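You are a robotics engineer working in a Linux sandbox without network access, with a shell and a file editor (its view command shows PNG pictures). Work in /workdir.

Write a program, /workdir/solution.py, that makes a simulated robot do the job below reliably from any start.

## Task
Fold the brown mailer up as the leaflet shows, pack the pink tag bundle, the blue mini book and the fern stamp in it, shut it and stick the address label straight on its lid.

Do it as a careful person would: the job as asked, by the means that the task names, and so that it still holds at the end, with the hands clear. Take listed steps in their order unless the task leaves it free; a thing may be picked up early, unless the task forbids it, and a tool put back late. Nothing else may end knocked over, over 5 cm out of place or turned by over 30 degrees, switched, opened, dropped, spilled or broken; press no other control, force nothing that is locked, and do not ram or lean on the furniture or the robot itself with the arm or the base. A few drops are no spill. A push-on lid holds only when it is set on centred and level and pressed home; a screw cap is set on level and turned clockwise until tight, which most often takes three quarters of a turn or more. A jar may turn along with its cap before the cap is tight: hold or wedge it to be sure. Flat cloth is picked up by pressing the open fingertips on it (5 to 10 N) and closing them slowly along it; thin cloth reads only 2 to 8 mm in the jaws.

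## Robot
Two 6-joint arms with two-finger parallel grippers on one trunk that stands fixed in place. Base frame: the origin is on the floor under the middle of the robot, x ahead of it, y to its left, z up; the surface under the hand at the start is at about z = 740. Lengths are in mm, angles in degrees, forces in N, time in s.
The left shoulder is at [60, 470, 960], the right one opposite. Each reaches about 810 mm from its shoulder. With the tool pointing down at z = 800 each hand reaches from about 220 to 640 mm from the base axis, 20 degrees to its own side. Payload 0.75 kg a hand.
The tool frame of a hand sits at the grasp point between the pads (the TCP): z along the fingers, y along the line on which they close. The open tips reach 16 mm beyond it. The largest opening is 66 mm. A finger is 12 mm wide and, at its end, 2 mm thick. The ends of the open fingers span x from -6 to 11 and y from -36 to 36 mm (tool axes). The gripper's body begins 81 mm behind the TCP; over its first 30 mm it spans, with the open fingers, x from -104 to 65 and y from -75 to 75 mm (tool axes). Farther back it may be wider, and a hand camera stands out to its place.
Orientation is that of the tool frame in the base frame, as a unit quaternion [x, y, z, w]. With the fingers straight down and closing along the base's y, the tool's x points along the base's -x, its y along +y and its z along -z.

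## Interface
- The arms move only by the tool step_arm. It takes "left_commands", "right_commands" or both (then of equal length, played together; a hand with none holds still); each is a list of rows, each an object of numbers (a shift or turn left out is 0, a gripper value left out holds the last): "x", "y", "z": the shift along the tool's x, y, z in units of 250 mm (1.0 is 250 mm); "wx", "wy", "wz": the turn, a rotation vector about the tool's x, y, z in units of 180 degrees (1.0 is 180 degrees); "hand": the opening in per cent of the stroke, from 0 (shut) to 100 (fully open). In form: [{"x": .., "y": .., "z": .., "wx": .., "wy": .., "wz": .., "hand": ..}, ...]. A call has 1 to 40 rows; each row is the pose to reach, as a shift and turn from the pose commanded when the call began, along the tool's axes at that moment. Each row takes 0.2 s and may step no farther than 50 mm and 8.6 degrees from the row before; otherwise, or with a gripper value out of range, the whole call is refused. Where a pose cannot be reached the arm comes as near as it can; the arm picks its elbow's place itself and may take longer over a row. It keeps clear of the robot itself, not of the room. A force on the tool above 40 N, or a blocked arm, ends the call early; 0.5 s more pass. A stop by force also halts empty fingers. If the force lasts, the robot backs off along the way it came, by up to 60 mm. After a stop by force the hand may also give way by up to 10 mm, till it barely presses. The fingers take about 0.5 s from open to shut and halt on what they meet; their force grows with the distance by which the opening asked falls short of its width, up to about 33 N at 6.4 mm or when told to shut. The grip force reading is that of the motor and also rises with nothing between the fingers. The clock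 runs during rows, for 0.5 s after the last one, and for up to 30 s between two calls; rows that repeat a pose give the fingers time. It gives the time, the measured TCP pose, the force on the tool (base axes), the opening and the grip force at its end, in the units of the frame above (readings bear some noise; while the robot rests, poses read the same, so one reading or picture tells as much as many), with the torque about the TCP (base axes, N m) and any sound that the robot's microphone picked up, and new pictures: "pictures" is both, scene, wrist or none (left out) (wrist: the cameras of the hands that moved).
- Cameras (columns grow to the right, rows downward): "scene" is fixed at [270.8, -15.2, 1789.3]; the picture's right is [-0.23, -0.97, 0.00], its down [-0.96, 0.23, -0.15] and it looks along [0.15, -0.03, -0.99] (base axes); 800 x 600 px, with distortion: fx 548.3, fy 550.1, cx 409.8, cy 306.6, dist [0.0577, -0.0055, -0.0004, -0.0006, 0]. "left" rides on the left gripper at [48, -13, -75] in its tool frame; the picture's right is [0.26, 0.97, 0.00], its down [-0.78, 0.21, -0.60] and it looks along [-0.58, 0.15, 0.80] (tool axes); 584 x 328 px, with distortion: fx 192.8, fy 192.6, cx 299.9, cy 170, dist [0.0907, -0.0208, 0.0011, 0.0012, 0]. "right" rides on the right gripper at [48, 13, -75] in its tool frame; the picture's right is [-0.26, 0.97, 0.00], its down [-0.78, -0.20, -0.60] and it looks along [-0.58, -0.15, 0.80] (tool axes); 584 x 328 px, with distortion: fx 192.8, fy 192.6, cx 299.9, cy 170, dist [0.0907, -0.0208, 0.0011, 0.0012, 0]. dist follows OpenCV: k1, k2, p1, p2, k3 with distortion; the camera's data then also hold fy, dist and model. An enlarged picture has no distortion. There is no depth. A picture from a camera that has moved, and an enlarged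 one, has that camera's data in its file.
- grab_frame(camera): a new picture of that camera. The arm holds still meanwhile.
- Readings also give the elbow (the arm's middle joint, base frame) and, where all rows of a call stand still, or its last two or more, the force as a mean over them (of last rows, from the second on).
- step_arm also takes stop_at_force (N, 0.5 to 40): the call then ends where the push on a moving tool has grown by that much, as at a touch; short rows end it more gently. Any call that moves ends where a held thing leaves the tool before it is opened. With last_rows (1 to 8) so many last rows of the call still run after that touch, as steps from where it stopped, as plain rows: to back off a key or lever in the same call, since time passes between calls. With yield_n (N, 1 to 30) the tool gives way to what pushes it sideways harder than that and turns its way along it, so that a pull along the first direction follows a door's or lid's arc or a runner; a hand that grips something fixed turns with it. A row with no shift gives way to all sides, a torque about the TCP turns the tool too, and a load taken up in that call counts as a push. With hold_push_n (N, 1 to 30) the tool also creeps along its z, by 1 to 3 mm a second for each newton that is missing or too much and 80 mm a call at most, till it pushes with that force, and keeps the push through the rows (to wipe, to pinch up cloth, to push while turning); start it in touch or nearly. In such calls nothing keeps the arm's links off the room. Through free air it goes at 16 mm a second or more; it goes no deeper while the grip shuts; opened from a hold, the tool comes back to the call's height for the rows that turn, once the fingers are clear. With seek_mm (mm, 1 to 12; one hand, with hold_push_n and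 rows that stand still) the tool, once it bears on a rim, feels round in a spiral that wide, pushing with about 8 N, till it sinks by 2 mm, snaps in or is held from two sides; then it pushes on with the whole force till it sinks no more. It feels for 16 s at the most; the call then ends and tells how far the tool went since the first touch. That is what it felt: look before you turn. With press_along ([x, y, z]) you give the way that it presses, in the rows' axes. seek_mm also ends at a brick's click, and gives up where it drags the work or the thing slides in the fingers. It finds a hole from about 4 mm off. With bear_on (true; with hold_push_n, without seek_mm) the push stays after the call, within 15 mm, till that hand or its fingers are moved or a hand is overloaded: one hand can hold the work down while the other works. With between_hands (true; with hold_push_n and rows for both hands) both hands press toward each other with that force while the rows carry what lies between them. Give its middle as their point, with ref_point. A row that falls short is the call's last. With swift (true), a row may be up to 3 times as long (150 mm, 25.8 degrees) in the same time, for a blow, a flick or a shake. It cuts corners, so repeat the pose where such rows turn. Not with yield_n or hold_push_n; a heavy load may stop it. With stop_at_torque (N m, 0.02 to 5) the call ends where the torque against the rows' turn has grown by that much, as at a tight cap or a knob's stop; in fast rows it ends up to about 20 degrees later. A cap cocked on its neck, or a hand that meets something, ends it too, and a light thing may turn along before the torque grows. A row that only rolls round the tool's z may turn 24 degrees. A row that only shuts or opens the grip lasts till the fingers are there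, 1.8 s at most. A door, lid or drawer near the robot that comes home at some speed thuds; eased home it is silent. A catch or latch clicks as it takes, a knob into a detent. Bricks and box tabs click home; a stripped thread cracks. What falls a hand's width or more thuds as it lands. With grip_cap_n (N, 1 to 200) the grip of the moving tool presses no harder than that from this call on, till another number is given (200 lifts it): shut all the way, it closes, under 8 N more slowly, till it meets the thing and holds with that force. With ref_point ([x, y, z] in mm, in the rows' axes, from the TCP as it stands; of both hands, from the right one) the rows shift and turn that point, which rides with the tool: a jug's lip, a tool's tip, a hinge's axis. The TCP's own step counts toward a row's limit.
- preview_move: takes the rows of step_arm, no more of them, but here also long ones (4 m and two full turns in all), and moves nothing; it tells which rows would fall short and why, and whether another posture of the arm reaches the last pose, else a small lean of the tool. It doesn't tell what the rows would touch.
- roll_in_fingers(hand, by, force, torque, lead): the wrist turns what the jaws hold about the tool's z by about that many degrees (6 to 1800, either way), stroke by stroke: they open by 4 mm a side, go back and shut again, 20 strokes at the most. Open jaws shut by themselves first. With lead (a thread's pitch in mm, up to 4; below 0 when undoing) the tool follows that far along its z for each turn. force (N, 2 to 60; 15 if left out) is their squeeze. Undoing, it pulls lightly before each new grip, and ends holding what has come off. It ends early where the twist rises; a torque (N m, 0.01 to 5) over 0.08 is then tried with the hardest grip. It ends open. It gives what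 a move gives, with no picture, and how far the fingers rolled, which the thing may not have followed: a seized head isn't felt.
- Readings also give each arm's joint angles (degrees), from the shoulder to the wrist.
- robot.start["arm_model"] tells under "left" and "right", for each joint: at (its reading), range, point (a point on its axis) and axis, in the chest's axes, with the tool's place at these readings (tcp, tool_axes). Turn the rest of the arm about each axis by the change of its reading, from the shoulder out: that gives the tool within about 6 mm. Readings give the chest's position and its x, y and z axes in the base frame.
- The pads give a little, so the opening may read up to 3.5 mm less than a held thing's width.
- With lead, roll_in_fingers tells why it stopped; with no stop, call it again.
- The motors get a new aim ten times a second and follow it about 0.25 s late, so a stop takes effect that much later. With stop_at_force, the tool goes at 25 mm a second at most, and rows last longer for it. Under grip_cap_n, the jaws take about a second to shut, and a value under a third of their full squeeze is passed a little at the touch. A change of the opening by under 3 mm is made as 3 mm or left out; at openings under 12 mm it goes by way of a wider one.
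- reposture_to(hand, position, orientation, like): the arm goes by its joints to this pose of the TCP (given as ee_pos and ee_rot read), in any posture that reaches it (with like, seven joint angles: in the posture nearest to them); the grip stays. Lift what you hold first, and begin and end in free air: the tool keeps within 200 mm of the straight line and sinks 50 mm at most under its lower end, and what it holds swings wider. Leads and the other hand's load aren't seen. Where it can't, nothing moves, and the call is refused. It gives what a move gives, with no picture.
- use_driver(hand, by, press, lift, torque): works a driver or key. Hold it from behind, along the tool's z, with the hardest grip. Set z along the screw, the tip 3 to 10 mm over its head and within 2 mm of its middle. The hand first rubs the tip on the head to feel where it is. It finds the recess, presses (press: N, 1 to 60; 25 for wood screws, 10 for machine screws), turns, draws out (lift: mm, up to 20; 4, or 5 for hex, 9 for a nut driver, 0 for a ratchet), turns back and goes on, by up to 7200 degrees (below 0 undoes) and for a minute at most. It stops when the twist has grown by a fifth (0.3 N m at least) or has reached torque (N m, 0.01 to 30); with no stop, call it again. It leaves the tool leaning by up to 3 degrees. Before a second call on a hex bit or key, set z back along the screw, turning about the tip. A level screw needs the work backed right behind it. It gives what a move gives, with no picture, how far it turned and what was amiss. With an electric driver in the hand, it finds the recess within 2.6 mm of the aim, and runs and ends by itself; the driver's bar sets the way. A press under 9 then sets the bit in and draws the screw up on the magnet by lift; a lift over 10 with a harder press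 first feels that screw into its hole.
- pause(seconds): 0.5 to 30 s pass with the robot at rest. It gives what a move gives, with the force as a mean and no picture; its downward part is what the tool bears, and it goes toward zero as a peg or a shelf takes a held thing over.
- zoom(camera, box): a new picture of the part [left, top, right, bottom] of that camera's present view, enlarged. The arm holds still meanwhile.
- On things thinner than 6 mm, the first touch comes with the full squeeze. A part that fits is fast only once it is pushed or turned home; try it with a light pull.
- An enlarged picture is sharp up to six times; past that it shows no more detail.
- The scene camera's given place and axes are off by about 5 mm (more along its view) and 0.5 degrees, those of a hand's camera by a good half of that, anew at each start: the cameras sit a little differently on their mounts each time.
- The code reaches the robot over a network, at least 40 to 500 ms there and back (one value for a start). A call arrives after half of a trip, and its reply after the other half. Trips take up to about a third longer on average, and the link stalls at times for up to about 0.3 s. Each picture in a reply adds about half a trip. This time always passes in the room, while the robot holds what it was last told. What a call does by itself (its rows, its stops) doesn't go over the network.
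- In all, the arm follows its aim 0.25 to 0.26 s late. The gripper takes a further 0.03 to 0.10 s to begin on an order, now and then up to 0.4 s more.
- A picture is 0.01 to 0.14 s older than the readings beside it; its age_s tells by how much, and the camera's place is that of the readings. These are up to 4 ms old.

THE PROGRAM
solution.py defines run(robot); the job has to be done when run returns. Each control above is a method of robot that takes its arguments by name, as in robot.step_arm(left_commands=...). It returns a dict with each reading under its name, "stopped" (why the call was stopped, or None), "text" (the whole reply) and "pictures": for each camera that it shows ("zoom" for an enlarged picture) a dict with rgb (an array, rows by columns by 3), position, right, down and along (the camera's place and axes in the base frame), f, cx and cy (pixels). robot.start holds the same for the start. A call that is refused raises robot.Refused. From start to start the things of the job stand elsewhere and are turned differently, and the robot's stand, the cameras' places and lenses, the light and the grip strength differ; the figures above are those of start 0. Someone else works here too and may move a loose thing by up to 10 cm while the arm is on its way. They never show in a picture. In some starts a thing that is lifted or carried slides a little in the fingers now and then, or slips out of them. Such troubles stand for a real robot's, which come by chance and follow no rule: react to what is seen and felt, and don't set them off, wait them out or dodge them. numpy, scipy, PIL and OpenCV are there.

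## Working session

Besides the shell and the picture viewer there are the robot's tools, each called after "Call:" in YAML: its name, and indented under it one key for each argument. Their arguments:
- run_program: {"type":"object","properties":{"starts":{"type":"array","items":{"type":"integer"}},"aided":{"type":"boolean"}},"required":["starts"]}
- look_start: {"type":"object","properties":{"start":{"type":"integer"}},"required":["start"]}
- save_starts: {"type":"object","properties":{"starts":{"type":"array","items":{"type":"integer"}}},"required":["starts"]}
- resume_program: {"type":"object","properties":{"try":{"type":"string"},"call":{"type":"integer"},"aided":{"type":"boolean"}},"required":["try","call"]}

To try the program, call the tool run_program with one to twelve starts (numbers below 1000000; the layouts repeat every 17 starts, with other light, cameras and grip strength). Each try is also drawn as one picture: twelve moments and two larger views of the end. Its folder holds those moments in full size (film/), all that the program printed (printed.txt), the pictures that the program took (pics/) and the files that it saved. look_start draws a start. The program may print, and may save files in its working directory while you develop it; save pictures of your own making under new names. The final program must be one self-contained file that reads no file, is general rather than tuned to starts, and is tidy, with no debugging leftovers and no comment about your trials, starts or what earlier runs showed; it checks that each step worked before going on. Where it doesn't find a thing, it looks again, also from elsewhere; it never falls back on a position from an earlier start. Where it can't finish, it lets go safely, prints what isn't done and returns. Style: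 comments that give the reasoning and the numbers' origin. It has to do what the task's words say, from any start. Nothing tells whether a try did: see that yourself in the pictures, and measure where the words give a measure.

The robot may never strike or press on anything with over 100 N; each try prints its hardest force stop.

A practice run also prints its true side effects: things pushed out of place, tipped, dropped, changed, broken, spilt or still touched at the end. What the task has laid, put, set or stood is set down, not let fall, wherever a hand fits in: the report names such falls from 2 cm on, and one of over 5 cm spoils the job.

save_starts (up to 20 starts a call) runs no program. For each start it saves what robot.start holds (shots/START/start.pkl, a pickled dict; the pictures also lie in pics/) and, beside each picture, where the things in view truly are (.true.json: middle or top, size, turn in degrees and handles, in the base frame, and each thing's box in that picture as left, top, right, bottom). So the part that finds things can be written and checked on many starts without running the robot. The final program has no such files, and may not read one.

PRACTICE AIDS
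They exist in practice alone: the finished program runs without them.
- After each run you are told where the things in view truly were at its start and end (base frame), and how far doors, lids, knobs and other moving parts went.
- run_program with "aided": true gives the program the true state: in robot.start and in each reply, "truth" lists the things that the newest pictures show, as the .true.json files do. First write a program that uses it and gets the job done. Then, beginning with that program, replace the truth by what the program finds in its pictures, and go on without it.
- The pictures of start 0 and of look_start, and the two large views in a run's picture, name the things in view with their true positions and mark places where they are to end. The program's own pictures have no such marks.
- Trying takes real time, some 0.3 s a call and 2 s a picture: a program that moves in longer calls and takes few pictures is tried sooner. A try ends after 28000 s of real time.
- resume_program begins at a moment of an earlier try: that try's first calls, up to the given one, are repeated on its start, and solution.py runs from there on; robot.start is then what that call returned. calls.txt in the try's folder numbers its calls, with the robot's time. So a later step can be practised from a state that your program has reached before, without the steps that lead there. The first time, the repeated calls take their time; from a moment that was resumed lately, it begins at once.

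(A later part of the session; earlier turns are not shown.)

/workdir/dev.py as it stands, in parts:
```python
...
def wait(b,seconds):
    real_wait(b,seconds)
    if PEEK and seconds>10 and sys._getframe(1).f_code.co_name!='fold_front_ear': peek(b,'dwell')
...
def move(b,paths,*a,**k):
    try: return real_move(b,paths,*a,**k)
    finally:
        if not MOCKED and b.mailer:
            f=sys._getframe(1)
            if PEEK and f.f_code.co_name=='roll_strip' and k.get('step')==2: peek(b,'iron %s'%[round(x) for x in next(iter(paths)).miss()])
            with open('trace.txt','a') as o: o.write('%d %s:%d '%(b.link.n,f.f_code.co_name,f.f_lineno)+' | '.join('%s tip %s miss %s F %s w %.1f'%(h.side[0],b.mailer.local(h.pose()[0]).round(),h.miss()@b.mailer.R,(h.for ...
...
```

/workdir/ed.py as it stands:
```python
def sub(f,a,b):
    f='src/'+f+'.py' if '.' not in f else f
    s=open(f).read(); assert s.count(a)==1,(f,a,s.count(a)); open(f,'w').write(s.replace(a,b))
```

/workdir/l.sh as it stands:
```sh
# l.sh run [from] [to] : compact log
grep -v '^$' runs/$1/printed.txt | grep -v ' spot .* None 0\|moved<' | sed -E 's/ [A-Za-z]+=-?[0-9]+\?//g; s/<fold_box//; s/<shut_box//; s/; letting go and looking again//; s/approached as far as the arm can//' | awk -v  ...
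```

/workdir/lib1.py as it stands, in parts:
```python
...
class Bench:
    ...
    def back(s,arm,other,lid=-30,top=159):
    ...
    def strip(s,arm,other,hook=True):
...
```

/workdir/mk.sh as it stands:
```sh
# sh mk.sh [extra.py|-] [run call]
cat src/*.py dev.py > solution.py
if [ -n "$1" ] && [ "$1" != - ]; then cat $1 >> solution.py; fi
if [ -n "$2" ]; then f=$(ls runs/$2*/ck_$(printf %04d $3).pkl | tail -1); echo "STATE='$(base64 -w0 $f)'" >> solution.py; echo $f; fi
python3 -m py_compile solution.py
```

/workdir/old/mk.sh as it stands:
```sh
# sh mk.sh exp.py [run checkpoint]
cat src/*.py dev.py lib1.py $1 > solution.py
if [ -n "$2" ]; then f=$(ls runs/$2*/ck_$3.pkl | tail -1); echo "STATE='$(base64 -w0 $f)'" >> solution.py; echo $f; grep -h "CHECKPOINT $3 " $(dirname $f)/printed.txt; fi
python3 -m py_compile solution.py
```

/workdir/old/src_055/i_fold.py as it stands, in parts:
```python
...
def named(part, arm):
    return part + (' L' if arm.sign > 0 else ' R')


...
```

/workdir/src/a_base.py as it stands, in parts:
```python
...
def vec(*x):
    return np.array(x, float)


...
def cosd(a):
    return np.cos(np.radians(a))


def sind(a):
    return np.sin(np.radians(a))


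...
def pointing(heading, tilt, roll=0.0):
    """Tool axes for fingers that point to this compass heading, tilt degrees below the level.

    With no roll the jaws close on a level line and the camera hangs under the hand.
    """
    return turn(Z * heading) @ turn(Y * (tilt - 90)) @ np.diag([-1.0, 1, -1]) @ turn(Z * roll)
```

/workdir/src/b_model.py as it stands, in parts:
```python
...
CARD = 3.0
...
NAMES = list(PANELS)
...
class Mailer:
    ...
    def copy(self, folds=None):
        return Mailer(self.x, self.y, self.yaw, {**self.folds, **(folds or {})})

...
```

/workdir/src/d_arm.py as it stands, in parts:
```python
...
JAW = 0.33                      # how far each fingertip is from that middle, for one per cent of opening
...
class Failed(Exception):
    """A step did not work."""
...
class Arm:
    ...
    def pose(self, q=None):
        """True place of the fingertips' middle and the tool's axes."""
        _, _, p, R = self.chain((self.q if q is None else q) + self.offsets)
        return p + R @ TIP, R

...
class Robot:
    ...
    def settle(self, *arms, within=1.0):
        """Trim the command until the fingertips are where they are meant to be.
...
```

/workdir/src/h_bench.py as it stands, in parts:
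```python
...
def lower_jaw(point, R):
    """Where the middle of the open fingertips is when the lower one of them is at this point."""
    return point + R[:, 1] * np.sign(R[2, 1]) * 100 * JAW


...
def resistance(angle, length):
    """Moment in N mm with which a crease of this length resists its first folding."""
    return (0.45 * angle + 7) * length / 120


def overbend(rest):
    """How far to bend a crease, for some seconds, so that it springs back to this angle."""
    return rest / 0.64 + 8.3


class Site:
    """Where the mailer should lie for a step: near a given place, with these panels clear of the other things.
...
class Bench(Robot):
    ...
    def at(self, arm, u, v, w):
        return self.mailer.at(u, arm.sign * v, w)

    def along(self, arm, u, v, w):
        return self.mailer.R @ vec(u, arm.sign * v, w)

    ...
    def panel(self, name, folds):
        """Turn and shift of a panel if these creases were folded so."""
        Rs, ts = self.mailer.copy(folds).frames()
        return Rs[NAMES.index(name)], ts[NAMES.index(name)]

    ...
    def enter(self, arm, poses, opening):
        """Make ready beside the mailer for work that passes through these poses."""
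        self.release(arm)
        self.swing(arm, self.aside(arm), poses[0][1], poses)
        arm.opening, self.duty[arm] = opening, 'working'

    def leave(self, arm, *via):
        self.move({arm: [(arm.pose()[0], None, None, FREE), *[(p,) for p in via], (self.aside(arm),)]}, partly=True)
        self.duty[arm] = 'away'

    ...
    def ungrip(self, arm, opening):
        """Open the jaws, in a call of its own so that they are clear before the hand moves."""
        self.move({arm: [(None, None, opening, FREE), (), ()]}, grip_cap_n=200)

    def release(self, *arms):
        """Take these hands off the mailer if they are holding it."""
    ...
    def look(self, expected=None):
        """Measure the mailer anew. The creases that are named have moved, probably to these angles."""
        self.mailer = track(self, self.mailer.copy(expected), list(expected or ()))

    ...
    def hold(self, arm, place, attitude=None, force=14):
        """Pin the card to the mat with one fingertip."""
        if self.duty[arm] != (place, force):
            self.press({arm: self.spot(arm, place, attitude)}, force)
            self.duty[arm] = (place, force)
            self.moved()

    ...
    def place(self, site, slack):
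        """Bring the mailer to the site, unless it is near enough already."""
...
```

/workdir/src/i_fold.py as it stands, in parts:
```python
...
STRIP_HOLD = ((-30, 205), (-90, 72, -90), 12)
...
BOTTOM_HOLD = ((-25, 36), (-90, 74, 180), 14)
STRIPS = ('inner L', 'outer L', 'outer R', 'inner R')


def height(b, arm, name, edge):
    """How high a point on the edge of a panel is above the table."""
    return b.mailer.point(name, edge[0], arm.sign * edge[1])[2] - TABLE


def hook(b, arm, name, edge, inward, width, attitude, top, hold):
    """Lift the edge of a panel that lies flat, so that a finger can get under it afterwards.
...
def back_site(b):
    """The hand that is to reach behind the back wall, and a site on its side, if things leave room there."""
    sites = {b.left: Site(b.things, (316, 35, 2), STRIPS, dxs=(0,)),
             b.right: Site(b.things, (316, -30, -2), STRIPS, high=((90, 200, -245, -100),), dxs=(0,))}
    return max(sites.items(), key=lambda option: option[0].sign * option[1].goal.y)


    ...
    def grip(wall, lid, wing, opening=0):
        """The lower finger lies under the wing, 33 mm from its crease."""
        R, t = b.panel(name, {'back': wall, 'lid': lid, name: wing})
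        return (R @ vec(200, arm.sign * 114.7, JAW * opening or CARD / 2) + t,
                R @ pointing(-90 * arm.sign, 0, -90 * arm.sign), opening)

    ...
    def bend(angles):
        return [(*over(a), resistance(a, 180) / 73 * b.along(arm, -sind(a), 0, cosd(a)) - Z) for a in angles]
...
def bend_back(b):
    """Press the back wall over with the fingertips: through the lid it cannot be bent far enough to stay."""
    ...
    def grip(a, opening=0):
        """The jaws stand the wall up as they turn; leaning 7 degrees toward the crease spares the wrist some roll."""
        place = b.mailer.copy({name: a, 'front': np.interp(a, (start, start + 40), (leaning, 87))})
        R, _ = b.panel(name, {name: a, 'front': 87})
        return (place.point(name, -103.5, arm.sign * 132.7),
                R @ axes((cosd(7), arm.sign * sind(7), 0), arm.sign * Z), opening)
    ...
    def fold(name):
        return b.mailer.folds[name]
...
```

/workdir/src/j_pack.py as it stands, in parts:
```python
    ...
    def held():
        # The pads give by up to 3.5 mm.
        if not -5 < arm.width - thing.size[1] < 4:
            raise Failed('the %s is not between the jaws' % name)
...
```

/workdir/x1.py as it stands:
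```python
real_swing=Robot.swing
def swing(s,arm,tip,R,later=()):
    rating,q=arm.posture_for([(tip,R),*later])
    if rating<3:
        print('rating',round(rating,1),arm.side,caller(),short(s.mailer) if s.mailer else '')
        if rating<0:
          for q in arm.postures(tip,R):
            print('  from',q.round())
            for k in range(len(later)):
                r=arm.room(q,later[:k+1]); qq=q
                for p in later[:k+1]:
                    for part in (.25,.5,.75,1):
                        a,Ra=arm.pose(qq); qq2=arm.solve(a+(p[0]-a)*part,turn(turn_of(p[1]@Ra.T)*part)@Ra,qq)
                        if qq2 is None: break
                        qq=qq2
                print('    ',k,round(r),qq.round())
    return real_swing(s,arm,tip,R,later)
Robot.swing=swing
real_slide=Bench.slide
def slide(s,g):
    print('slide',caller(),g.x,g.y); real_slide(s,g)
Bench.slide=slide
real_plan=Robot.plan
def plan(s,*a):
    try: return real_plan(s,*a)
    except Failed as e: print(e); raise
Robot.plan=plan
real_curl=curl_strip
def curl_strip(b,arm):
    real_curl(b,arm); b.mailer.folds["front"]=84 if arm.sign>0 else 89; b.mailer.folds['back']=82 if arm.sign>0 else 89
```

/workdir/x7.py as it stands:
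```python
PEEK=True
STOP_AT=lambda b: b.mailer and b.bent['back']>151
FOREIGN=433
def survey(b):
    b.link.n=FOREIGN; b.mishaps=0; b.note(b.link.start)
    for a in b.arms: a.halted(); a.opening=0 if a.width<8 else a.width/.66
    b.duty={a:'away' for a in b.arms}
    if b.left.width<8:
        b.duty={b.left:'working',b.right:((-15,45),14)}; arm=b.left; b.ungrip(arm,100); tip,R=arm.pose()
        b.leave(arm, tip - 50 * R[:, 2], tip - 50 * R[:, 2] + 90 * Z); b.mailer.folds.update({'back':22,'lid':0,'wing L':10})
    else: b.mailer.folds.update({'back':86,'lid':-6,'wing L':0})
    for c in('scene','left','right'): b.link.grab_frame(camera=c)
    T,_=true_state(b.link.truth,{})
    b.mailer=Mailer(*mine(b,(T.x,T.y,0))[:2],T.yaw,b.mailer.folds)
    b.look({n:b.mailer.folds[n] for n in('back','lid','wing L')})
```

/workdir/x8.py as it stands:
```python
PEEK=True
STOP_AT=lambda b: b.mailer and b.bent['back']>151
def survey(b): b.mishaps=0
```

Call:
resume_program:
  try: "069_start100"
  call: 309
  aided: true

```text
start 100: the program ran to its end; ended at 702 s after 72 calls; force stops 0; side effects: none; picture: runs/076_start100/film.png
truly, at the start (base frame, mm): brown mailer middle [310.0, 61.0, 741.0], turned -79.0 degrees; pink tag bundle middle [501.0, 339.0, 748.0], turned -115.0 degrees; brown mailer inside top [314.0, 62.0, 743.0], turned -79.0 degrees; blue mini book middle [600.0, 365.0, 748.0], turned 80.0 degrees; fern stamp middle [373.0, 380.0, 748.0], turned -32.0 degrees; address label middle [467.0, -340.0, 815.0], turned -101.0 degrees; brown mailer left back ear middle [383.0, 195.0, 741.0], turned to 0.0 degrees (shut 90.0, open 0.0); brown mailer left inner wall middle [271.0, 267.0, 741.0], turned to 0.0 degrees (shut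 90.0, open 0.0); brown mailer left wall top middle [278.0, 228.0, 741.0], turned to 0.0 degrees (shut 90.0, open 0.0); brown mailer left lid wing middle [481.0, 205.0, 741.0], turned to 0.0 degrees (shut 90.0, open 0.0); brown mailer left outer wall middle [286.0, 189.0, 741.0], turned to 0.0 degrees (shut 90.0, open 0.0); brown mailer right outer wall middle [334.0, -66.0, 741.0], turned to 0.0 degrees (shut 90.0, open 0.0); brown mailer right wall top middle [342.0, -105.0, 741.0], turned to 0.0 degrees (shut 90.0, open 0.0); brown mailer right back ear middle [427.0, -36.0, 741.0], turned to 0.0 degrees (shut 90.0, open 0.0); brown mailer right inner wall middle [349.0, -144.0, 741.0], turned to 0.0 degrees (shut 90.0, open 0.0); brown mailer right front ear middle [237.0, -72.0, 741.0], turned to -0.0 degrees (shut 90.0, open 0.0)
truly, at the end (base frame, mm): brown mailer middle [324.0, 25.0, 741.0], turned -89.0 degrees; pink tag bundle middle [501.0, 339.0, 748.0], turned -115.0 degrees; brown mailer inside top [328.0, 25.0, 743.0], turned -89.0 degrees; blue mini book middle [600.0, 365.0, 748.0], turned 80.0 degrees; fern stamp middle [373.0, 380.0, 748.0], turned -32.0 degrees; address label middle [467.0, -340.0, 815.0], turned -101.0 degrees; brown mailer left lid wing middle [376.0, 136.0, 874.0], turned to -2.2 degrees (shut 90.0, open 0.0); brown mailer right lid wing middle [380.0, -83.0, 874.0], turned to 0.0 degrees (shut 90.0, open 0.0); brown mailer left inner wall middle [318.0, 234.0, 742.0], turned to -0.0 degrees (shut 90.0, open 0.0); brown mailer right inner wall middle [329.0, -184.0, 742.0], turned to 0.1 degrees (shut 90.0, open 0.0); brown mailer left wall top middle [319.0, 195.0, 742.0], turned to 0.0 degrees (shut 90.0, open 0.0);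 brown mailer right wall top middle [328.0, -145.0, 742.0], turned to -0.1 degrees (shut 90.0, open 0.0); label feeder middle [505.0, -347.0, 777.0], turned -101.0 degrees; brown mailer left back ear middle [393.0, 142.0, 777.0], turned to -26.7 degrees (shut 90.0, open 0.0); brown mailer right front ear middle [249.0, -93.0, 774.0], turned to -15.9 degrees (shut 90.0, open 0.0); brown mailer left front ear middle [243.0, 140.0, 774.0], turned to -15.9 degrees (shut 90.0, open 0.0)
truly, parts that move: brown mailer left back ear turns from 90 (shut) to 0 (open) degrees: 0 at the start, -49.8 to 0 on the way, -26.7 at the end; brown mailer left inner wall turns from 90 (shut) to 0 (open) degrees: 0 at the start, 0 to 0 on the way, -0 at the end; brown mailer left wall top turns from 90 (shut) to 0 (open) degrees: 0 at the start, 0 to 0 on the way, 0 at the end; brown mailer left lid wing turns from 90 (shut) to 0 (open) degrees: 0 at the start, -9.5 to 30.3 on the way, -2.2 at the end; brown mailer left outer wall turns from 90 (shut) to 0 (open) degrees: 0 at the start, 0 to 0.4 on the way, 0.1 at the end; brown mailer right outer wall turns from 90 (shut) to 0 (open) degrees: 0 at the start, -3.7 to 0.2 on the way, -0 at the end; brown mailer right wall top turns from 90 (shut) to 0 (open) degrees: 0 at the start, -0.2 to 1.6 on the way, -0.1 at the end; brown mailer right back ear turns from 90 (shut) to 0 (open) degrees: 0 at the start, -28.1 to 0 on the way, -28.1 at the end
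```

```bash
cd /workdir && sh l.sh 076_start100 | head -14; grep raise_back runs/076_start100/trace.txt | cut -c1-170 | head -18
```

```text
328 564s raise_back: F=83 B=59 lid=7 FeL=-16 wL=-4 @315,32,0.6 tilt 3 | err 0.4 1.4 0.8 {'back': 2} q 0.76 0.76 0.76 0.77
  343 peek dwell F=88 B=140 lid=8 FeL=-16 BeL=-11 wL=-9 FeR=-16 BeR=-11 @321,29,1.6 tilt 0
354 627s raise_back: F=86 B=80 lid=2 FeL=-16 wL=-2 FeR=-16 @323,29,1.6 | err -0.5 0.0 -0.1  q 0.89 0.88 0.88 0.57
  371 peek dwell F=76 B=154 lid=-3 FeL=-16 BeL=-50 wL=-2 FeR=-16 @321,29,1.6 tilt 0
381 700s bend_back: F=75 B=94 FeL=-16 BeL=-27 wL=-2 FeR=-16 @320,29,1.6 | err -0.5 0.3 0.6  q 0.06 0.85 0.85 0.85
319 raise_back:1515 l tip [201. 133.  33.] miss [0.9 0.5 0.1] F [-6.  2.  4.] w 65.7
320 raise_back:1517 l tip [201.  98.  25.] miss [ 1.2  4.7 -3.4] F [-7.  5.  3.] w 65.8
321 raise_back:1518 l tip [174.  97.  84.] miss [ 0.3  2.7 -4.4] F [ 7. -3. -6.] w 66.0
322 raise_back:1519 l tip [187. 112.  63.] miss [ 1.7  1.7 -0.8] F [-5.  1.  3.] w 2.0
323 raise_back:1522 l tip [111. 119. 129.] miss [ 5.6  4.6 -3.7] F [-1. -0.  2.] w 2.1
329 raise_back:1533 l tip [133. 116. 131.] miss [-0.3  1.9 -1.4] F [-5.  1.  4.] w 2.0
336 raise_back:1543 l tip [-52. 116.  90.] miss [-5.   1.8  2.3] F [-1.  8. 12.] w 5.9 | r tip [ -15. -205.    2.] miss [ 2.1 -0.1  0.1] F [-5. -4. 13.] w 0.0
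344 raise_back:1547 l tip [ 59. 114. 137.] miss [10.6 -0.3 -2.1] F [-3.  2.  3.] w 2.3
```

```bash
cd /workdir && cat > e.py <<'EOF'
from ed import sub
sub('i_fold','''    # The wall is about to sweep over the bottom, so the other hand moves out to the strip. Meanwhile the wall's
    # spring slides the blank toward the robot, where the arc would buckle the lid; so the blank is drawn back.
    b.release(other)
    before = b.mailer
    b.look({'back': 62, 'lid': 10, name: -4})
    b.move({arm: [(arm.pose(arm.aim)[0] + before.at(0, 0, 0) - b.mailer.at(0, 0, 0),), ()]}, step=6)
    b.mailer = before.copy(b.mailer.folds)
''','''    # The wall is about to sweep over the bottom, so the other hand moves out to the strip.
    # Meanwhile the wall is eased back, or its spring would slide the blank away.
    b.move({arm: [grip(55, 4, -6)]}, step=12)
    b.mailer.folds.update({'back': 55, 'lid': 4, name: -6})
''')
sub('i_fold','''        """The jaws turn less than the lid does, and their twist keeps it from folding forward."""
        lag, wing = [np.interp(wall, (73, 145), values) for values in ((4, 16), (-6, -10))]
        return grip(wall, 0, wing)[0], grip(wall, -lag, wing)[1], 0
''','''        """The jaws pull the lid taut and turn less than it does; both keep it from folding forward."""
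        pull, lag, wing = [np.interp(wall, (60, 145), values) for values in ((0, 8), (0, 16), (-6, -10))]
        return grip(wall, 0, wing)[0] + pull * b.along(arm, cosd(wall), 0, sind(wall)), grip(wall, -lag, wing)[1], 0
''')
sub('i_fold',"bend(np.linspace(75, top, 12))","bend(np.linspace(65, top, 13))")
EOF
PYTHONPATH=. python3 e.py; sh mk.sh x8.py 069_start100 309
```

```text
runs/069_start100/ck_0309.pkl
```

Call:
resume_program:
  try: "069_start100"
  call: 309
  aided: true

```text
start 100: the program ran to its end; ended at 691 s after 68 calls; force stops 0; side effects: none; picture: runs/077_start100/film.png
truly, at the start (base frame, mm): brown mailer middle [310.0, 61.0, 741.0], turned -79.0 degrees; pink tag bundle middle [501.0, 339.0, 748.0], turned -115.0 degrees; brown mailer inside top [314.0, 62.0, 743.0], turned -79.0 degrees; blue mini book middle [600.0, 365.0, 748.0], turned 80.0 degrees; fern stamp middle [373.0, 380.0, 748.0], turned -32.0 degrees; address label middle [467.0, -340.0, 815.0], turned -101.0 degrees; brown mailer left back ear middle [383.0, 195.0, 741.0], turned to 0.0 degrees (shut 90.0, open 0.0); brown mailer left inner wall middle [271.0, 267.0, 741.0], turned to 0.0 degrees (shut 90.0, open 0.0); brown mailer left wall top middle [278.0, 228.0, 741.0], turned to 0.0 degrees (shut 90.0, open 0.0); brown mailer left lid wing middle [481.0, 205.0, 741.0], turned to 0.0 degrees (shut 90.0, open 0.0); brown mailer left outer wall middle [286.0, 189.0, 741.0], turned to 0.0 degrees (shut 90.0, open 0.0); brown mailer right outer wall middle [334.0, -66.0, 741.0], turned to 0.0 degrees (shut 90.0, open 0.0); brown mailer right wall top middle [342.0, -105.0, 741.0], turned to 0.0 degrees (shut 90.0, open 0.0); brown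 mailer right back ear middle [427.0, -36.0, 741.0], turned to 0.0 degrees (shut 90.0, open 0.0); brown mailer right inner wall middle [349.0, -144.0, 741.0], turned to 0.0 degrees (shut 90.0, open 0.0); brown mailer right front ear middle [237.0, -72.0, 741.0], turned to -0.0 degrees (shut 90.0, open 0.0)
truly, at the end (base frame, mm): brown mailer middle [325.0, 26.0, 741.0], turned -86.0 degrees; pink tag bundle middle [501.0, 339.0, 748.0], turned -115.0 degrees; brown mailer inside top [329.0, 26.0, 743.0], turned -86.0 degrees; blue mini book middle [600.0, 365.0, 748.0], turned 80.0 degrees; fern stamp middle [373.0, 380.0, 748.0], turned -32.0 degrees; address label middle [467.0, -340.0, 815.0], turned -101.0 degrees; brown mailer left lid wing middle [373.0, 139.0, 874.0], turned to -1.8 degrees (shut 90.0, open 0.0); brown mailer right lid wing middle [387.0, -80.0, 874.0], turned to 0.0 degrees (shut 90.0, open 0.0); brown mailer left inner wall middle [311.0, 234.0, 742.0], turned to -0.1 degrees (shut 90.0, open 0.0); brown mailer right inner wall middle [339.0, -183.0, 742.0], turned to 0.2 degrees (shut 90.0, open 0.0); brown mailer left wall top middle [314.0, 195.0, 742.0], turned to -0.1 degrees (shut 90.0, open 0.0); brown mailer right wall top middle [336.0, -144.0, 742.0], turned to -0.2 degrees (shut 90.0, open 0.0); brown mailer left back ear middle [389.0, 145.0, 777.0], turned to -26.4 degrees (shut 90.0, open 0.0); label feeder middle [505.0, -347.0, 777.0], turned -101.0 degrees; brown mailer right front ear middle [256.0, -96.0, 774.0], turned to -15.9 degrees (shut 90.0, open 0.0); brown mailer left front ear middle [240.0, 137.0, 774.0], turned to -15.9 degrees (shut 90.0, open 0.0)
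truly, parts that move: brown mailer left back ear turns from 90 (shut) to 0 (open) degrees: 0 at the start, -49.4 to 0 on the way, -26.4 at the end; brown mailer left inner wall turns from 90 (shut) to 0 (open) degrees: 0 at the start, -0.1 to 0 on the way, -0.1 at the end; brown mailer left wall top turns from 90 (shut) to 0 (open) degrees: 0 at the start, -0.1 to 0 on the way, -0.1 at the end; brown mailer left lid wing turns from 90 (shut) to 0 (open) degrees: 0 at the start, -10.1 to 30.3 on the way, -1.8 at the end; brown mailer left outer wall turns from 90 (shut) to 0 (open) degrees: 0 at the start, 0 to 0.2 on the way, 0.1 at the end; brown mailer right outer wall turns from 90 (shut) to 0 (open) degrees: 0 at the start, -0.1 to 1.8 on the way, -0 at the end; brown mailer right wall top turns from 90 (shut) to 0 (open) degrees: 0 at the start, -0.2 to 0 on the way, -0.2 at the end; brown mailer right back ear turns from 90 (shut) to 0 (open) degrees: 0 at the start, -27.7 to 0 on the way, -27.7 at the end
```

```bash
cd /workdir && grep -v '^$' runs/077_start100/printed.txt | sed -E 's/ [A-Za-z]+=-?[0-9]+\?//g' | head -14; grep raise_back runs/077_start100/trace.txt | cut -c1-170 | tail -5; sh mk.sh x7.py 069_start100 309; echo "CAP=3" >> solution.py
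```

```text
314 531s moved<hold<raise_back: F=88 FeL=-16 FeR=-16 @330,32,1.6 | err -0.1 0.5 0.6 {'outer L': -4} q 0.86
331 570s moved<hold<raise_back: F=86 B=53 lid=6 wL=-5 FeR=-16 @330,32,1.6 | err -0.4 0.4 0.4  q 0.81
  339 peek dwell F=86 B=141 lid=3 FeL=-16 BeL=-9 wL=-10 FeR=-16 BeR=-9 @324,30,3.6 tilt 0
350 616s raise_back<fold_box: F=86 B=80 FeL=-16 wL=-2 FeR=-16 @324,29,3.6 | err -0.4 0.1 0.2  q 0.89 0.89 0.89 0.89
357 637s moved<hold<bend_back: F=87 B=79 wL=-2 FeR=-16 @324,29,3.6 | err -0.1 0.9 0.2  q 0.9
  367 peek dwell F=75 B=154 lid=-2 FeL=-16 BeL=-49 wL=-2 FeR=-16 @323,30,3.6 tilt 0
377 689s bend_back<fold_box: F=76 B=92 lid=2 FeL=-16 BeL=-26 wL=-2 FeR=-16 @321,30,4.6 | err 0.3 -0.2 -0.0  q 0.1 0.86 0.86 0.86
322 raise_back:1519 l tip [187. 112.  63.] miss [ 2.2  1.3 -0.4] F [-5.  1.  3.] w 2.0
323 raise_back:1522 l tip [112. 119. 129.] miss [ 6.3  4.4 -3.1] F [-2.  1.  3.] w 2.0
324 raise_back:1530 l tip [142. 119. 113.] miss [ 1.7  4.  -2.6] F [-6.  3.  4.] w 2.0
332 raise_back:1540 l tip [-54. 117.  94.] miss [-0.1  2.5  1.6] F [2. 6. 8.] w 4.9 | r tip [ -28. -207.    2.] miss [ 1.3 -2.1  0.4] F [-3.  1. 12.] w 0.0
340 raise_back:1544 l tip [ 55. 113. 145.] miss [ 6.  -1.6  1.6] F [-4.  5.  4.] w 2.3
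runs/069_start100/ck_0309.pkl
```

Call:
resume_program:
  try: "068_start100"
  call: 433
  aided: true

```text
start 100: the program ran to its end; ended at 1114 s after 140 calls; force stops 0; side effects: none; picture: runs/078_start100/film.png
truly, at the start (base frame, mm): brown mailer middle [310.0, 61.0, 741.0], turned -79.0 degrees; pink tag bundle middle [501.0, 339.0, 748.0], turned -115.0 degrees; brown mailer inside top [314.0, 62.0, 743.0], turned -79.0 degrees; blue mini book middle [600.0, 365.0, 748.0], turned 80.0 degrees; fern stamp middle [373.0, 380.0, 748.0], turned -32.0 degrees; address label middle [467.0, -340.0, 815.0], turned -101.0 degrees; brown mailer left back ear middle [383.0, 195.0, 741.0], turned to 0.0 degrees (shut 90.0, open 0.0); brown mailer left inner wall middle [271.0, 267.0, 741.0], turned to 0.0 degrees (shut 90.0, open 0.0); brown mailer left wall top middle [278.0, 228.0, 741.0], turned to 0.0 degrees (shut 90.0, open 0.0); brown mailer left lid wing middle [481.0, 205.0, 741.0], turned to 0.0 degrees (shut 90.0, open 0.0); brown mailer left outer wall middle [286.0, 189.0, 741.0], turned to 0.0 degrees (shut 90.0, open 0.0); brown mailer right outer wall middle [334.0, -66.0, 741.0], turned to 0.0 degrees (shut 90.0, open 0.0); brown mailer right wall top middle [342.0, -105.0, 741.0], turned to 0.0 degrees (shut 90.0, open 0.0); brown mailer right back ear middle [427.0, -36.0, 741.0], turned to 0.0 degrees (shut 90.0, open 0.0); brown mailer right inner wall middle [349.0, -144.0, 741.0], turned to 0.0 degrees (shut 90.0, open 0.0); brown mailer right front ear middle [237.0, -72.0, 741.0], turned to -0.0 degrees (shut 90.0, open 0.0)
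truly, at the end (base frame, mm): brown mailer middle [325.0, 29.0, 741.0], turned -89.0 degrees; pink tag bundle middle [501.0, 339.0, 748.0], turned -115.0 degrees; brown mailer inside top [329.0, 29.0, 743.0], turned -89.0 degrees; blue mini book middle [600.0, 365.0, 748.0], turned 80.0 degrees; fern stamp middle [373.0, 380.0, 748.0], turned -32.0 degrees; address label middle [467.0, -340.0, 815.0], turned -101.0 degrees; brown mailer left lid wing middle [380.0, 139.0, 871.0], turned to 5.5 degrees (shut 90.0, open 0.0); brown mailer right lid wing middle [387.0, -79.0, 872.0], turned to 0.1 degrees (shut 90.0, open 0.0); brown mailer left inner wall middle [321.0, 238.0, 742.0], turned to -0.1 degrees (shut 90.0, open 0.0); brown mailer right inner wall middle [330.0, -180.0, 742.0], turned to 0.0 degrees (shut 90.0, open 0.0); brown mailer left wall top middle [322.0, 199.0, 742.0], turned to 0.1 degrees (shut 90.0, open 0.0); brown mailer right wall top middle [329.0, -141.0, 742.0], turned to -0.0 degrees (shut 90.0, open 0.0); brown mailer left back ear middle [390.0, 148.0, 776.0], turned to -1.2 degrees (shut 90.0, open 0.0); label feeder middle [505.0, -347.0, 777.0], turned -101.0 degrees; brown mailer left front ear middle [253.0, 144.0, 776.0], turned to -14.3 degrees (shut 90.0, open 0.0); brown mailer right front ear middle [257.0, -89.0, 776.0], turned to -14.3 degrees (shut 90.0, open 0.0)
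truly, parts that move: brown mailer left back ear turns from 90 (shut) to 0 (open) degrees: 0 at the start, -1.2 to 0 on the way, -1.2 at the end; brown mailer left inner wall turns from 90 (shut) to 0 (open) degrees: 0 at the start, -0.1 to 0 on the way, -0.1 at the end; brown mailer left wall top turns from 90 (shut) to 0 (open) degrees: 0 at the start, 0 to 0.1 on the way, 0.1 at the end; brown mailer left lid wing turns from 90 (shut) to 0 (open) degrees: 0 at the start, -12.2 to 14 on the way, 5.5 at the end; brown mailer left outer wall turns from 90 (shut) to 0 (open) degrees: 0 at the start, 0 to 0.1 on the way, 0 at the end; brown mailer right outer wall turns from 90 (shut) to 0 (open) degrees: 0 at the start, -0.1 to 1.4 on the way, -0 at the end; brown mailer right wall top turns from 90 (shut) to 0 (open) degrees: 0 at the start, -0.2 to 0.1 on the way, -0 at the end; brown mailer right back ear turns from 90 (shut) to 0 (open) degrees: 0 at the start, -1.2 to 0 on the way, -1.2 at the end
```

```bash
cd /workdir && grep -v '^$' runs/078_start100/printed.txt | sed -E 's/ [A-Za-z]+=-?[0-9]+\?//g' | head -14; grep raise_back runs/078_start100/trace.txt | cut -c1-170 | tail -5
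```

```text
443 808s survey: F=85 B=55 lid=26 FeL=-14 wL=8 @295,37,-2.4 | err -0.8 0.2 0.6 {'lid': 6, 'back': -3, 'front': 2} q 0.53 0.76 0.76 0.76
458 852s raise_back<fold_box: F=86 B=55 lid=23 FeL=-14 wL=8 FeR=-14 @322,35,0.6 | err -0.3 0.4 -0.1 {'lid': 9, 'back': -4} q 0.8
466 866s moved<hold<raise_back: F=87 B=50 lid=32 FeL=-14 FeR=-14 @322,35,0.6 | err 0.1 0.7 -0.2  q 0.79
484 904s moved<hold<raise_back: F=87 B=51 lid=8 wL=-5 FeR=-14 @318,37,-0.4 | err 0.3 0.2 0.5  q 0.8
  489 peek dwell F=88 B=69 lid=2 wL=-8 FeR=-14 @303,39,3.6 tilt 1
  496 peek dwell F=85 B=135 lid=15 FeL=-14 wL=-12 FeR=-14 @309,37,2.6 tilt 0
507 964s raise_back<fold_box: F=86 B=82 lid=9 FeL=-14 wL=-2 FeR=-14 @306,37,3.6 | err -0.5 0.5 0.3 {'lid': 6, 'back': -3} q 0.9 0.9 0.9 0.55
523 1003s raise_back<fold_box: F=86 B=80 lid=9 FeL=-14 wL=-2 FeR=-14 @321,33,1.6 | err 0.1 -0.1 0.4 {'lid': 5, 'back': -2} q 0.91
531 1015s moved<hold<raise_back: F=87 B=78 lid=14 wL=-2 oL=5 tL=-13 FeR=-14 @321,33,1.6 | err 0.1 -0.1 0.4 {'outer L': -9} q 0.93
  FAILED at 538 raise_back:1521
the wing is not between the jaws; letting go and looking again
549 1050s fold_box: F=86 B=84 lid=14 FeL=-14 wL=6 FeR=-14 @321,32,1.6 | err 0.0 0.4 0.4 {'lid': 7, 'back': -4} q 0.79 0.83 0.84 0.85
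556 1076s moved<hold<raise_back: F=87 B=80 lid=22 wL=6 FeR=-14 @321,33,1.6 | err 0.5 -0.2 0.3  q 0.86
  FAILED at 562 raise_back:1521
538 raise_back:1519 l tip [ 73. 116. 137.] miss [-1.6  0.8 -1.7] F [-4.  1.  3.] w 0.0
558 raise_back:1515 l tip [ 98. 156. 145.] miss [-1.5  1.4 -1. ] F [-4.  1.  3.] w 66.0
560 raise_back:1517 l tip [105. 115. 147.] miss [ 0.9 -0.3 -0.1] F [-5.  2.  3.] w 66.0
561 raise_back:1518 l tip [ 32. 115. 132.] miss [3.5 0.5 1. ] F [ 4. -0. -5.] w 65.9
562 raise_back:1519 l tip [ 60. 114. 136.] miss [ 1.  -0.5 -1.9] F [-4.  1.  3.] w 0.0
```

```bash
cd /workdir && cat > e.py <<'EOF'
from ed import sub
sub('i_fold','''    if crooked > 8:
        # A lid that has folded all the same is bent straight again.
        b.move({arm: [grip(95, crooked - overbend(crooked), -6)]}, step=12)
        b.wait(12)
''','')
sub('i_fold','''    # At 150 degrees the lid would meet the front wall. A wall that stands needs no more bending.
    top = 144 if start < 75 else 107
''','''    top = 144       # at 150 degrees the lid would meet the front wall
''')
sub('i_fold','''    R = plane @ pointing(-90 * arm.sign, 42 * slant, -90 * arm.sign)
''','''    R = pointing(-90 * arm.sign, 42 * slant, -90 * arm.sign)
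''')
sub('i_fold',"(lower_jaw(plane @ vec(200, arm.sign * v, w - below) + t, R), R)","(plane @ lower_jaw(vec(200, arm.sign * v, w - below), R) + t, plane @ R)")
sub('i_fold',"fold('lid') < 10","fold('lid') < 20")
EOF
PYTHONPATH=. python3 e.py; sed -n '/^def raise_back/,/^def bend_back/p' src/i_fold.py; export OMP_NUM_THREADS=1; sh mk.sh x6.py; python3 mock.py 0 2 8 9 16 2>&1 | grep -v '^     \|^  from\|^slide\|^$' | cut -c1-150 | head -40
```

```text
def raise_back(b):
    """Raise the back wall by a wing of the lid, which keeps the lid in line with the wall."""
    # At x = 322 the lid is within reach, and a hand on a side strip still clears the platform.
    flat = [name for name in NAMES if not name.startswith('front')]
    b.place(Site(b.things, (322, back_site(b)[1].goal.y, 1), flat), 20)
    arm = b.left if b.mailer.y > -40 else b.right
    other, name, edge = b.other(arm), named('wing', arm), (200, 145.2)
    if height(b, arm, name, edge) < 7:
        return hook(b, arm, name, edge, (0, -1), 63.5, (-90, 68, -90), 30, ((200, 20), None))

    def grip(wall, lid, wing, opening=0):
        """The lower finger lies under the wing, 33 mm from its crease."""
        R, t = b.panel(name, {'back': wall, 'lid': lid, name: wing})
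        return (R @ vec(200, arm.sign * 114.7, JAW * opening or CARD / 2) + t,
                R @ pointing(-90 * arm.sign, 0, -90 * arm.sign), opening)

    def over(wall):
        """The jaws pull the lid taut and turn less than it does; both keep it from folding forward."""
        pull, lag, wing = [np.interp(wall, (60, 145), values) for values in ((0, 8), (0, 16), (-6, -10))]
        return grip(wall, 0, wing)[0] + pull * b.along(arm, cosd(wall), 0, sind(wall)), grip(wall, -lag, wing)[1], 0

    def withdraw():
        b.ungrip(arm, 100)
        tip, R = arm.pose(arm.aim)
        b.leave(arm, tip - 50 * R[:, 2], tip - 50 * R[:, 2] + 90 * Z)
    start, crooked = b.mailer.folds['back'], b.mailer.folds['lid']
    top = 144       # at 150 degrees the lid would meet the front wall
    # A wall that lies low would take the blank up with it, unless the bottom itself is held.
    b.hold(other, *(((-15, 45), (-90, 66)) if start < 60 else STRIP_HOLD))
    # While the lid is near the table, the hand has to come at a slant, and bends the wing up to that slant.
    (plane, t), slant = b.panel('lid', {}), np.interp(start, (15, 55), (1, 0))
    R = pointing(-90 * arm.sign, 42 * slant, -90 * arm.sign)
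    below = min(height(b, arm, 'lid', edge) - CARD / 2, 15)
    under = [(plane @ lower_jaw(vec(200, arm.sign * v, w - below), R) + t, plane @ R)
             for v, w in ((160, 70), (155, 8), (150, 3.5), (115, 3.5))]
    lift = [(max(a, start), max(a / 2, crooked), wing * slant) for a, wing in ((0, 38), (8, 36), (16, 30))]
    b.enter(arm, [*under, grip(*lift[0]), over(73), over(top), over(97)], 100)
    b.move({arm: under[:2]})
    b.settle(arm)
    b.move({arm: under[2:]}, step=5)
    b.move({arm: [grip(*folds, 100) for folds in lift]}, step=8)
    b.move({arm: [grip(*lift[-1], opening) for opening in (80, 60, 40, 25, 12, 0, 0, 0, 0)]})
    if not 0.8 < arm.width < 7:
        raise Failed('the wing is not between the jaws')
    b.move({arm: [grip(a, 12 - a / 4, 39.6 - 0.6 * a) for a in range(20, 77, 8) if a > min(start, 75)]}, step=12)
    # A wing that is held by its very edge twists the jaws apart, and the lid would fold in place of the wall.
    # For the next go the other hand stays, since with its wall half raised the blank would rock back onto the lid.
    if not 0.8 < arm.width < (3 if crooked < 8 else 7):
        withdraw()
        return b.look({'back': max(start, 22), 'lid': crooked, name: 10})
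    # The wall is about to sweep over the bottom, so the other hand moves out to the strip.
    # Meanwhile the wall is eased back, or its spring would slide the blank away.
    b.move({arm: [grip(55, 4, -6)]}, step=12)
    b.mailer.folds.update({'back': 55, 'lid': 4, name: -6})
    b.hold(other, *STRIP_HOLD[:2], 7)

    def bend(angles):
        return [(*over(a), resistance(a, 180) / 73 * b.along(arm, -sind(a), 0, cosd(a)) - Z) for a in angles]
    b.move({arm: bend(np.linspace(65, top, 13)), other: [(None, None, None, b.along(arm, 1.5, 0, -7))]}, step=12,
           grip_cap_n=14)
    b.settle(arm)
    b.wait(12)
    b.move({arm: [(*over(a), FREE) for a in np.linspace(top - 10, 97, 5)]}, step=12)
    withdraw()
    b.release(other)
    b.look({'back': 86, 'lid': -6, name: 0})


def bend_back(b):
ok
start 0 t 583 calls 275
ok
start 2 t 582 calls 275
ok
start 8 t 584 calls 275
MOCK call 137 move<move<raise_back right feeder -16
MOCK call 143 move<move<raise_back right feeder -3
MOCK call 147 move<move<raise_back right limit [ -13.   17.  127. -109. -102.   32.]
MOCK call 167 move<move<raise_back right feeder -16
MOCK call 173 move<move<raise_back right feeder -3
MOCK call 177 move<move<raise_back right limit [ -13.   17.  127. -109. -102.   32.]
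MOCK call 197 move<move<raise_back right feeder -16
MOCK call 203 move<move<raise_back right feeder -3
MOCK call 207 move<move<raise_back right limit [ -13.   17.  127. -109. -102.   32.]
rating 1.4 right swing<raise_back<raise_back F=86 B=65 lid=25 FeL=-15 wL=8 FeR=-15 @322,-82,1.0
MOCK call 221 swing<swing<raise_back right limit [ -24.   15.  134. -112. -103.   28.]
MOCK call 227 move<move<raise_back right feeder -16
MOCK call 233 move<move<raise_back right feeder -3
MOCK call 237 move<move<raise_back right limit [ -13.   17.  127. -109. -102.   32.]
rating 1.4 right swing<raise_back<raise_back F=86 B=82 lid=20 FeL=-15 wL=8 FeR=-15 @322,-82,1.0
MOCK call 251 swing<swing<raise_back right limit [ -24.   15.  134. -112. -103.   16.]
MOCK call 257 move<move<raise_back right feeder -16
MOCK call 263 move<move<raise_back right feeder -3
MOCK call 267 move<move<raise_back right limit [ -13.   17.  127. -109. -102.   32.]
ok
start 9 t 593 calls 275
ok
start 16 t 579 calls 275
```

```bash
cd /workdir && cat > e.py <<'EOF'
s=open('src/i_fold.py').read()
a=s.index("def raise_back(b):"); z=s.index("def bend_back(b):")
s=s[:a]+'''def on_wing(b, arm, wall, lid, wing, opening=0):
    """A pose with the lower finger under the lid's wing, 33 mm from its crease, if the creases were folded so."""
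    R, t = b.panel(named('wing', arm), {'back': wall, 'lid': lid, named('wing', arm): wing})
    return (R @ vec(WING_EDGE[0], arm.sign * 114.7, JAW * opening or CARD / 2) + t,
            R @ pointing(-90 * arm.sign, 0, -90 * arm.sign), opening)


def take_wing(b, arm, later):
    """Slip a finger under a wing, lift it a little and shut the jaws on it."""
    wall, lid = b.mailer.folds['back'], b.mailer.folds['lid']
    # While the lid is near the table, the hand has to come at a slant, and bends the wing up to that slant.
    slant = np.interp(wall, (15, 55), (1, 0))
    (plane, t), R = b.panel('lid', {}), pointing(-90 * arm.sign, 42 * slant, -90 * arm.sign)
    below = min(height(b, arm, 'lid', WING_EDGE) - CARD / 2, 15)
    under = [(plane @ lower_jaw(vec(WING_EDGE[0], arm.sign * v, w - below), R) + t, plane @ R)
             for v, w in ((160, 70), (155, 8), (150, 3.5), (115, 3.5))]
    lift = [(max(a, wall), max(a / 2, lid), wing * slant) for a, wing in ((0, 38), (8, 36), (16, 30))]
    b.enter(arm, [*under, on_wing(b, arm, *lift[0]), *later], 100)
    b.move({arm: under[:2]})
    b.settle(arm)
    b.move({arm: under[2:]}, step=5)
    b.move({arm: [on_wing(b, arm, *folds, 100) for folds in lift]}, step=8)
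    b.move({arm: [on_wing(b, arm, *lift[-1], opening) for opening in (80, 60, 40, 25, 12, 0, 0, 0, 0)]})
    if not 0.8 < arm.width < 7:
        raise Failed('the wing is not between the jaws')


def raise_back(b):
    """Raise the back wall by a wing of the lid, which keeps the lid in line with the wall."""
    # At x = 322 the lid is within reach, and a hand on a side strip still clears the platform.
    flat = [name for name in NAMES if not name.startswith('front')]
    b.place(Site(b.things, (322, back_site(b)[1].goal.y, 1), flat), 20)
    arm = b.left if b.mailer.y > -40 else b.right
    other, name = b.other(arm), named('wing', arm)
    if height(b, arm, name, WING_EDGE) < 7:
        return hook(b, arm, name, WING_EDGE, (0, -1), 63.5, (-90, 68, -90), 30, ((200, 20), None))

    def over(a, push=False):
        """The jaws pull the lid taut and turn less than it does; both keep it from folding forward."""
        pull, lag, wing = [np.interp(a, (60, 145), values) for values in ((0, 8), (0, 16), (-6, -10))]
        tip, R = on_wing(b, arm, a, 0, wing)[0], on_wing(b, arm, a, -lag, wing)[1]
        force = resistance(a, 180) / 73 * b.along(arm, -sind(a), 0, cosd(a)) - Z
        return tip + pull * b.along(arm, cosd(a), 0, sind(a)), R, 0, push * force

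    def withdraw():
        b.ungrip(arm, 100)
        tip, R = arm.pose(arm.aim)
        b.leave(arm, tip - 50 * R[:, 2], tip - 50 * R[:, 2] + 90 * Z)
    wall, lid, strip_hold = b.mailer.folds['back'], b.mailer.folds['lid'], (*STRIP_HOLD[:2], 7)
    top = 144       # at 150 degrees the lid would meet the front wall
    # A wall that lies low would take the blank up with it, unless the bottom itself is held.
    b.hold(other, *(((-15, 45), (-90, 66)) if wall < 60 else strip_hold))
    take_wing(b, arm, [over(a) for a in (73, top, 97)])
    b.move({arm: [on_wing(b, arm, a, 12 - a / 4, 39.6 - 0.6 * a) for a in range(20, 77, 8) if a > min(wall, 75)]},
           step=12)
    # A wing that is held by its very edge twists the jaws apart, and the lid would fold in place of the wall.
    # For the next go the other hand stays, since with its wall half raised the blank would rock back onto the lid.
    if not 0.8 < arm.width < (3 if lid < 8 else 7):
        withdraw()
        return b.look({'back': max(wall, 22), 'lid': lid, name: 10})
    # The wall is about to sweep over the bottom, so the other hand moves out to the strip.
    # Meanwhile the wall is eased back, or its spring would slide the blank away.
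    b.move({arm: [on_wing(b, arm, 55, 4, 8)]}, step=12)
    b.mailer.folds.update({'back': 55, 'lid': 4, name: 8})
    b.hold(other, *strip_hold)
    b.move({arm: [over(a, True) for a in np.linspace(65, top, 13)],
            other: [(None, None, None, b.along(arm, 1.5, 0, -7))]}, step=12, grip_cap_n=14)
    b.settle(arm)
    b.wait(12)
    b.move({arm: [over(a) for a in np.linspace(top - 10, 97, 5)]}, step=12)
    withdraw()
    b.release(other)
    b.look({'back': 82, 'lid': 0, name: 0})


'''+s[z:]
s=s.replace("STRIPS = ('inner L', 'outer L', 'outer R', 'inner R')\n","STRIPS = ('inner L', 'outer L', 'outer R', 'inner R')\nWING_EDGE = (200, 145.2)        # where a wing of the lid is widest\n")
open('src/i_fold.py','w').write(s)
EOF
python3 e.py; export OMP_NUM_THREADS=1; sh mk.sh x1.py; python3 mock.py 0 1 2 3 4 5 6 7 8 9 10 11 12 13 14 15 16 2>&1 | grep 'raise_back\|take_wing\|^start\|Stopped\|CRASH\|FAILED' | cut -c1-150; sh mk.sh
```

```text
slide slide<raise_back<fold_box 322 -30
start 0 t 1256 calls 677
slide slide<raise_back<fold_box 322 35
start 1 t 1261 calls 678
slide slide<raise_back<fold_box 322 35
start 2 t 1281 calls 690
slide slide<raise_back<fold_box 322 -30
start 3 t 1260 calls 677
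slide slide<raise_back<fold_box 322 -30
start 4 t 1283 calls 691
slide slide<raise_back<fold_box 322 35
start 5 t 1281 calls 690
slide slide<raise_back<fold_box 322 35
start 6 t 1302 calls 704
slide slide<raise_back<fold_box 322 35
start 7 t 1284 calls 691
slide slide<raise_back<fold_box 322 19
start 8 t 1287 calls 691
slide slide<raise_back<fold_box 322 -82
start 9 t 1270 calls 677
slide slide<raise_back<fold_box 322 35
start 10 t 1262 calls 677
slide slide<raise_back<fold_box 322 35
start 11 t 1282 calls 690
slide slide<raise_back<fold_box 322 -30
start 12 t 1301 calls 704
slide slide<raise_back<fold_box 322 -30
start 13 t 1306 calls 704
slide slide<raise_back<fold_box 322 35
start 14 t 1284 calls 690
slide slide<raise_back<fold_box 322 35
start 15 t 1280 calls 690
slide slide<raise_back<fold_box 322 -18
start 16 t 1280 calls 691
```

```bash
cd /workdir && export OMP_NUM_THREADS=1; sh mk.sh x1.py; python3 mock.py 9 2>&1 | grep -v '^$' | cut -c1-150 | head -20; grep -n "limit" mock.py; sh mk.sh
```

```text
slide slide<raise_front<fold_box 412 -82
slide slide<raise_back<fold_box 322 -82
MOCK call 143 move<move<raise_back right feeder -20
MOCK call 147 move<move<raise_back right limit [ -13.   17.  127. -109. -102.   32.]
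MOCK call 230 move<move<fold_front_ear right limit [  59.   21.  115.   -5.   34. -171.]
MOCK call 621 move<move<peel_label right feeder 5
label style 0 tilt 46
632 label in hand (1, array([0., 0., 0.]), 0) (array([0., 0., 0.]), np.float64(0.0)) width 2.2
The label lies 0 degrees off straight.
The mailer is folded, packed, shut and labelled.
start 9 t 1270 calls 677
1:"""kinematic stand-in: python3 mock.py start  (runs solution.py; checks row limits, reach; renders a crude picture)"""
49:        if a.margin(q)<4: warn(a.side+' limit',q.round(),n)
```

```bash
cd /workdir && sed -n 30,75p mock.py | cut -c1-220
```

```text
        s.n0=bot.link.n
        if 'M' in more: s.M=more['M']
    def pic(s,c):
        p=dict(s.start['pictures'][c])
        if c!='scene':
            a=s.arms[c]; tcp,R=a.chain(a.q)[2:]; p['position']=tcp+R@s.mount[c][0]; p['right'],p['down'],p['along']=(R@s.mount[c][1]).T
        return p
    def reply(s,cams=()):
        r={'t':round(s.t,1),'stopped':None,'text':'t: 0','pictures':{c:s.pic(c) for c in cams},'truth':s.truth}; s.n+=1
        for h,a in s.arms.items():
            p,R=a.chain(a.q)[2:]
            r.update({h+'_ee_pos':p,h+'_ee_rot':Rot.from_matrix(R).as_quat(),h+'_joint angles':np.insert(a.q,2,0),h+'_gripper_width':a.w,h+'_contact_force':[0,0,0],h+'_grasp_force':0,h+'_mean force':[0,0,0]})
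        return r
    def land(s,a,p,R,like):
        q=a.solve(p+R@TIP,R,like)
        if q is None or a.margin(q)<-3: raise Refused('unreachable %s %s'%(a.side,p))
        if np.abs(q-a.aim).max()>25 and like is a.aim: print('MOCK: joint jump',a.side,(q-a.aim).round())
        P=p+hand_pts(a.w)@R.T; n=s.n+s.n0+1
        if abs(q[4])<9: warn(a.side+' singular',q.round(),n)
        if a.margin(q)<4: warn(a.side+' limit',q.round(),n)
        m=(P[:,0]<190)&(P[:,2]<840)
        if m.any(): warn(a.side+' platform',P[m][0].round(),n)
        if P[:-16,2].min()<762: warn(a.side+' low',P[P[:,2].argmin()].round(),n)
        a.P=P
        lab=s.things.get('address label')
        if lab:
            L=Thing(lab['centre'],wrap(lab['yaw']+90,180),SIZES['label']); F=Thing(L.at(38,0),L.yaw,SIZES['feeder']); Q=np.vstack([P,p+R@TIP]); Q=Q[Q[:,2]<820]
            if len(Q) and F.gap(Q)<5: warn(a.side+' feeder',round(F.gap(Q)),n)
        for nm in ITEMS:
            t=s.things.get(nm); Q=np.vstack([P]+[p+R@(TIP+sg*a.w/2*Y) for sg in(1,-1)]); Q=Q[Q[:,2]<762]
            if t and len(Q) and s.floor(a)<20 and Thing(t['centre'],t['yaw'],t['size']).gap(Q)<8: warn(a.side+' '+nm,round(Thing(t['centre'],t['yaw'],t['size']).gap(Q)),n)
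        for o in s.arms.values():
            if o is not a and hasattr(o,'P') and np.linalg.norm(P[:,None]-o.P,axis=2).min()<13: warn('hands near',np.linalg.norm(P[:,None]-o.P,axis=2).min().round(),n)
        d=q-a.aim; a.way=np.where(abs(d)>1e-3,np.sign(d),a.way); a.aim=q; a.told=(p,R); sag,band=a.lag(q); a.q=np.clip(a.q,q+sag-band,q+sag+band)
    def floor(s,a):
        f=sys._getframe()
        while f:
            n=f.f_code.co_name
            if n=='pack': return f.f_locals['thing'].size[1]
            if n in('fold_wing','roll_strip'): return 9
            f=f.f_back
        return 2.2
    def step_arm(s,pictures=None,**k):
        for h,a in s.arms.items():
            rows=k.get(h+'_commands')
            if not rows: continue
```

```bash
cd /workdir && grep -n "def warn" -A5 mock.py | cut -c1-200; cat > e.py <<'EOF'
from ed import sub
sub('i_fold',"[np.interp(a, (60, 145), values) for values in ((0, 8), (0, 16), (-6, -10))]","[np.interp(a, (60, 76, 145), values) for values in ((0, 2, 8), (0, 4, 16), (6, -6, -10))]")
EOF
PYTHONPATH=. python3 e.py; export OMP_NUM_THREADS=1; sh mk.sh x1.py; for s in 9 0 2 16; do python3 mock.py $s 2>&1 | grep 'MOCK\|^start\|rating' | cut -c1-150 ; done; sh mk.sh
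```

```text
13:def warn(k,v,n):
14-    if k not in WARN or n>WARN[k]+3: print('MOCK call',n,G['caller'](),k,v)
15-    WARN[k]=n
16-class Mock:
17-    Refused=Refused
18-    def __init__(s,k):
MOCK call 147 move<move<raise_back right limit [ -14.   17.  128. -108. -102.   32.]
MOCK call 230 move<move<fold_front_ear right limit [  59.   21.  115.   -5.   34. -171.]
MOCK call 621 move<move<peel_label right feeder 5
start 9 t 1270 calls 677
MOCK call 203 move<move<fold_front_ear left limit [  66.   35.   89.   -5.   46. -171.]
MOCK call 230 move<move<fold_front_ear right limit [  62.   27.  104.   -5.   39. -172.]
MOCK call 621 move<move<peel_label right feeder 3
start 0 t 1256 calls 677
MOCK call 216 move<move<fold_front_ear left limit [  62.   32.   95.   -4.   43. -172.]
MOCK call 243 move<move<fold_front_ear right limit [  62.   32.   94.   -4.   44. -172.]
start 2 t 1281 calls 690
MOCK call 203 move<move<fold_front_ear left limit [  65.   33.   92.   -5.   45. -172.]
MOCK call 230 move<move<fold_front_ear right limit [  63.   28.  102.   -5.   40. -172.]
MOCK: joint jump right [ -0.   6.   2.  28.   1. -30.]
MOCK call 635 move<move<peel_label right feeder 4
start 16 t 1280 calls 691
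```

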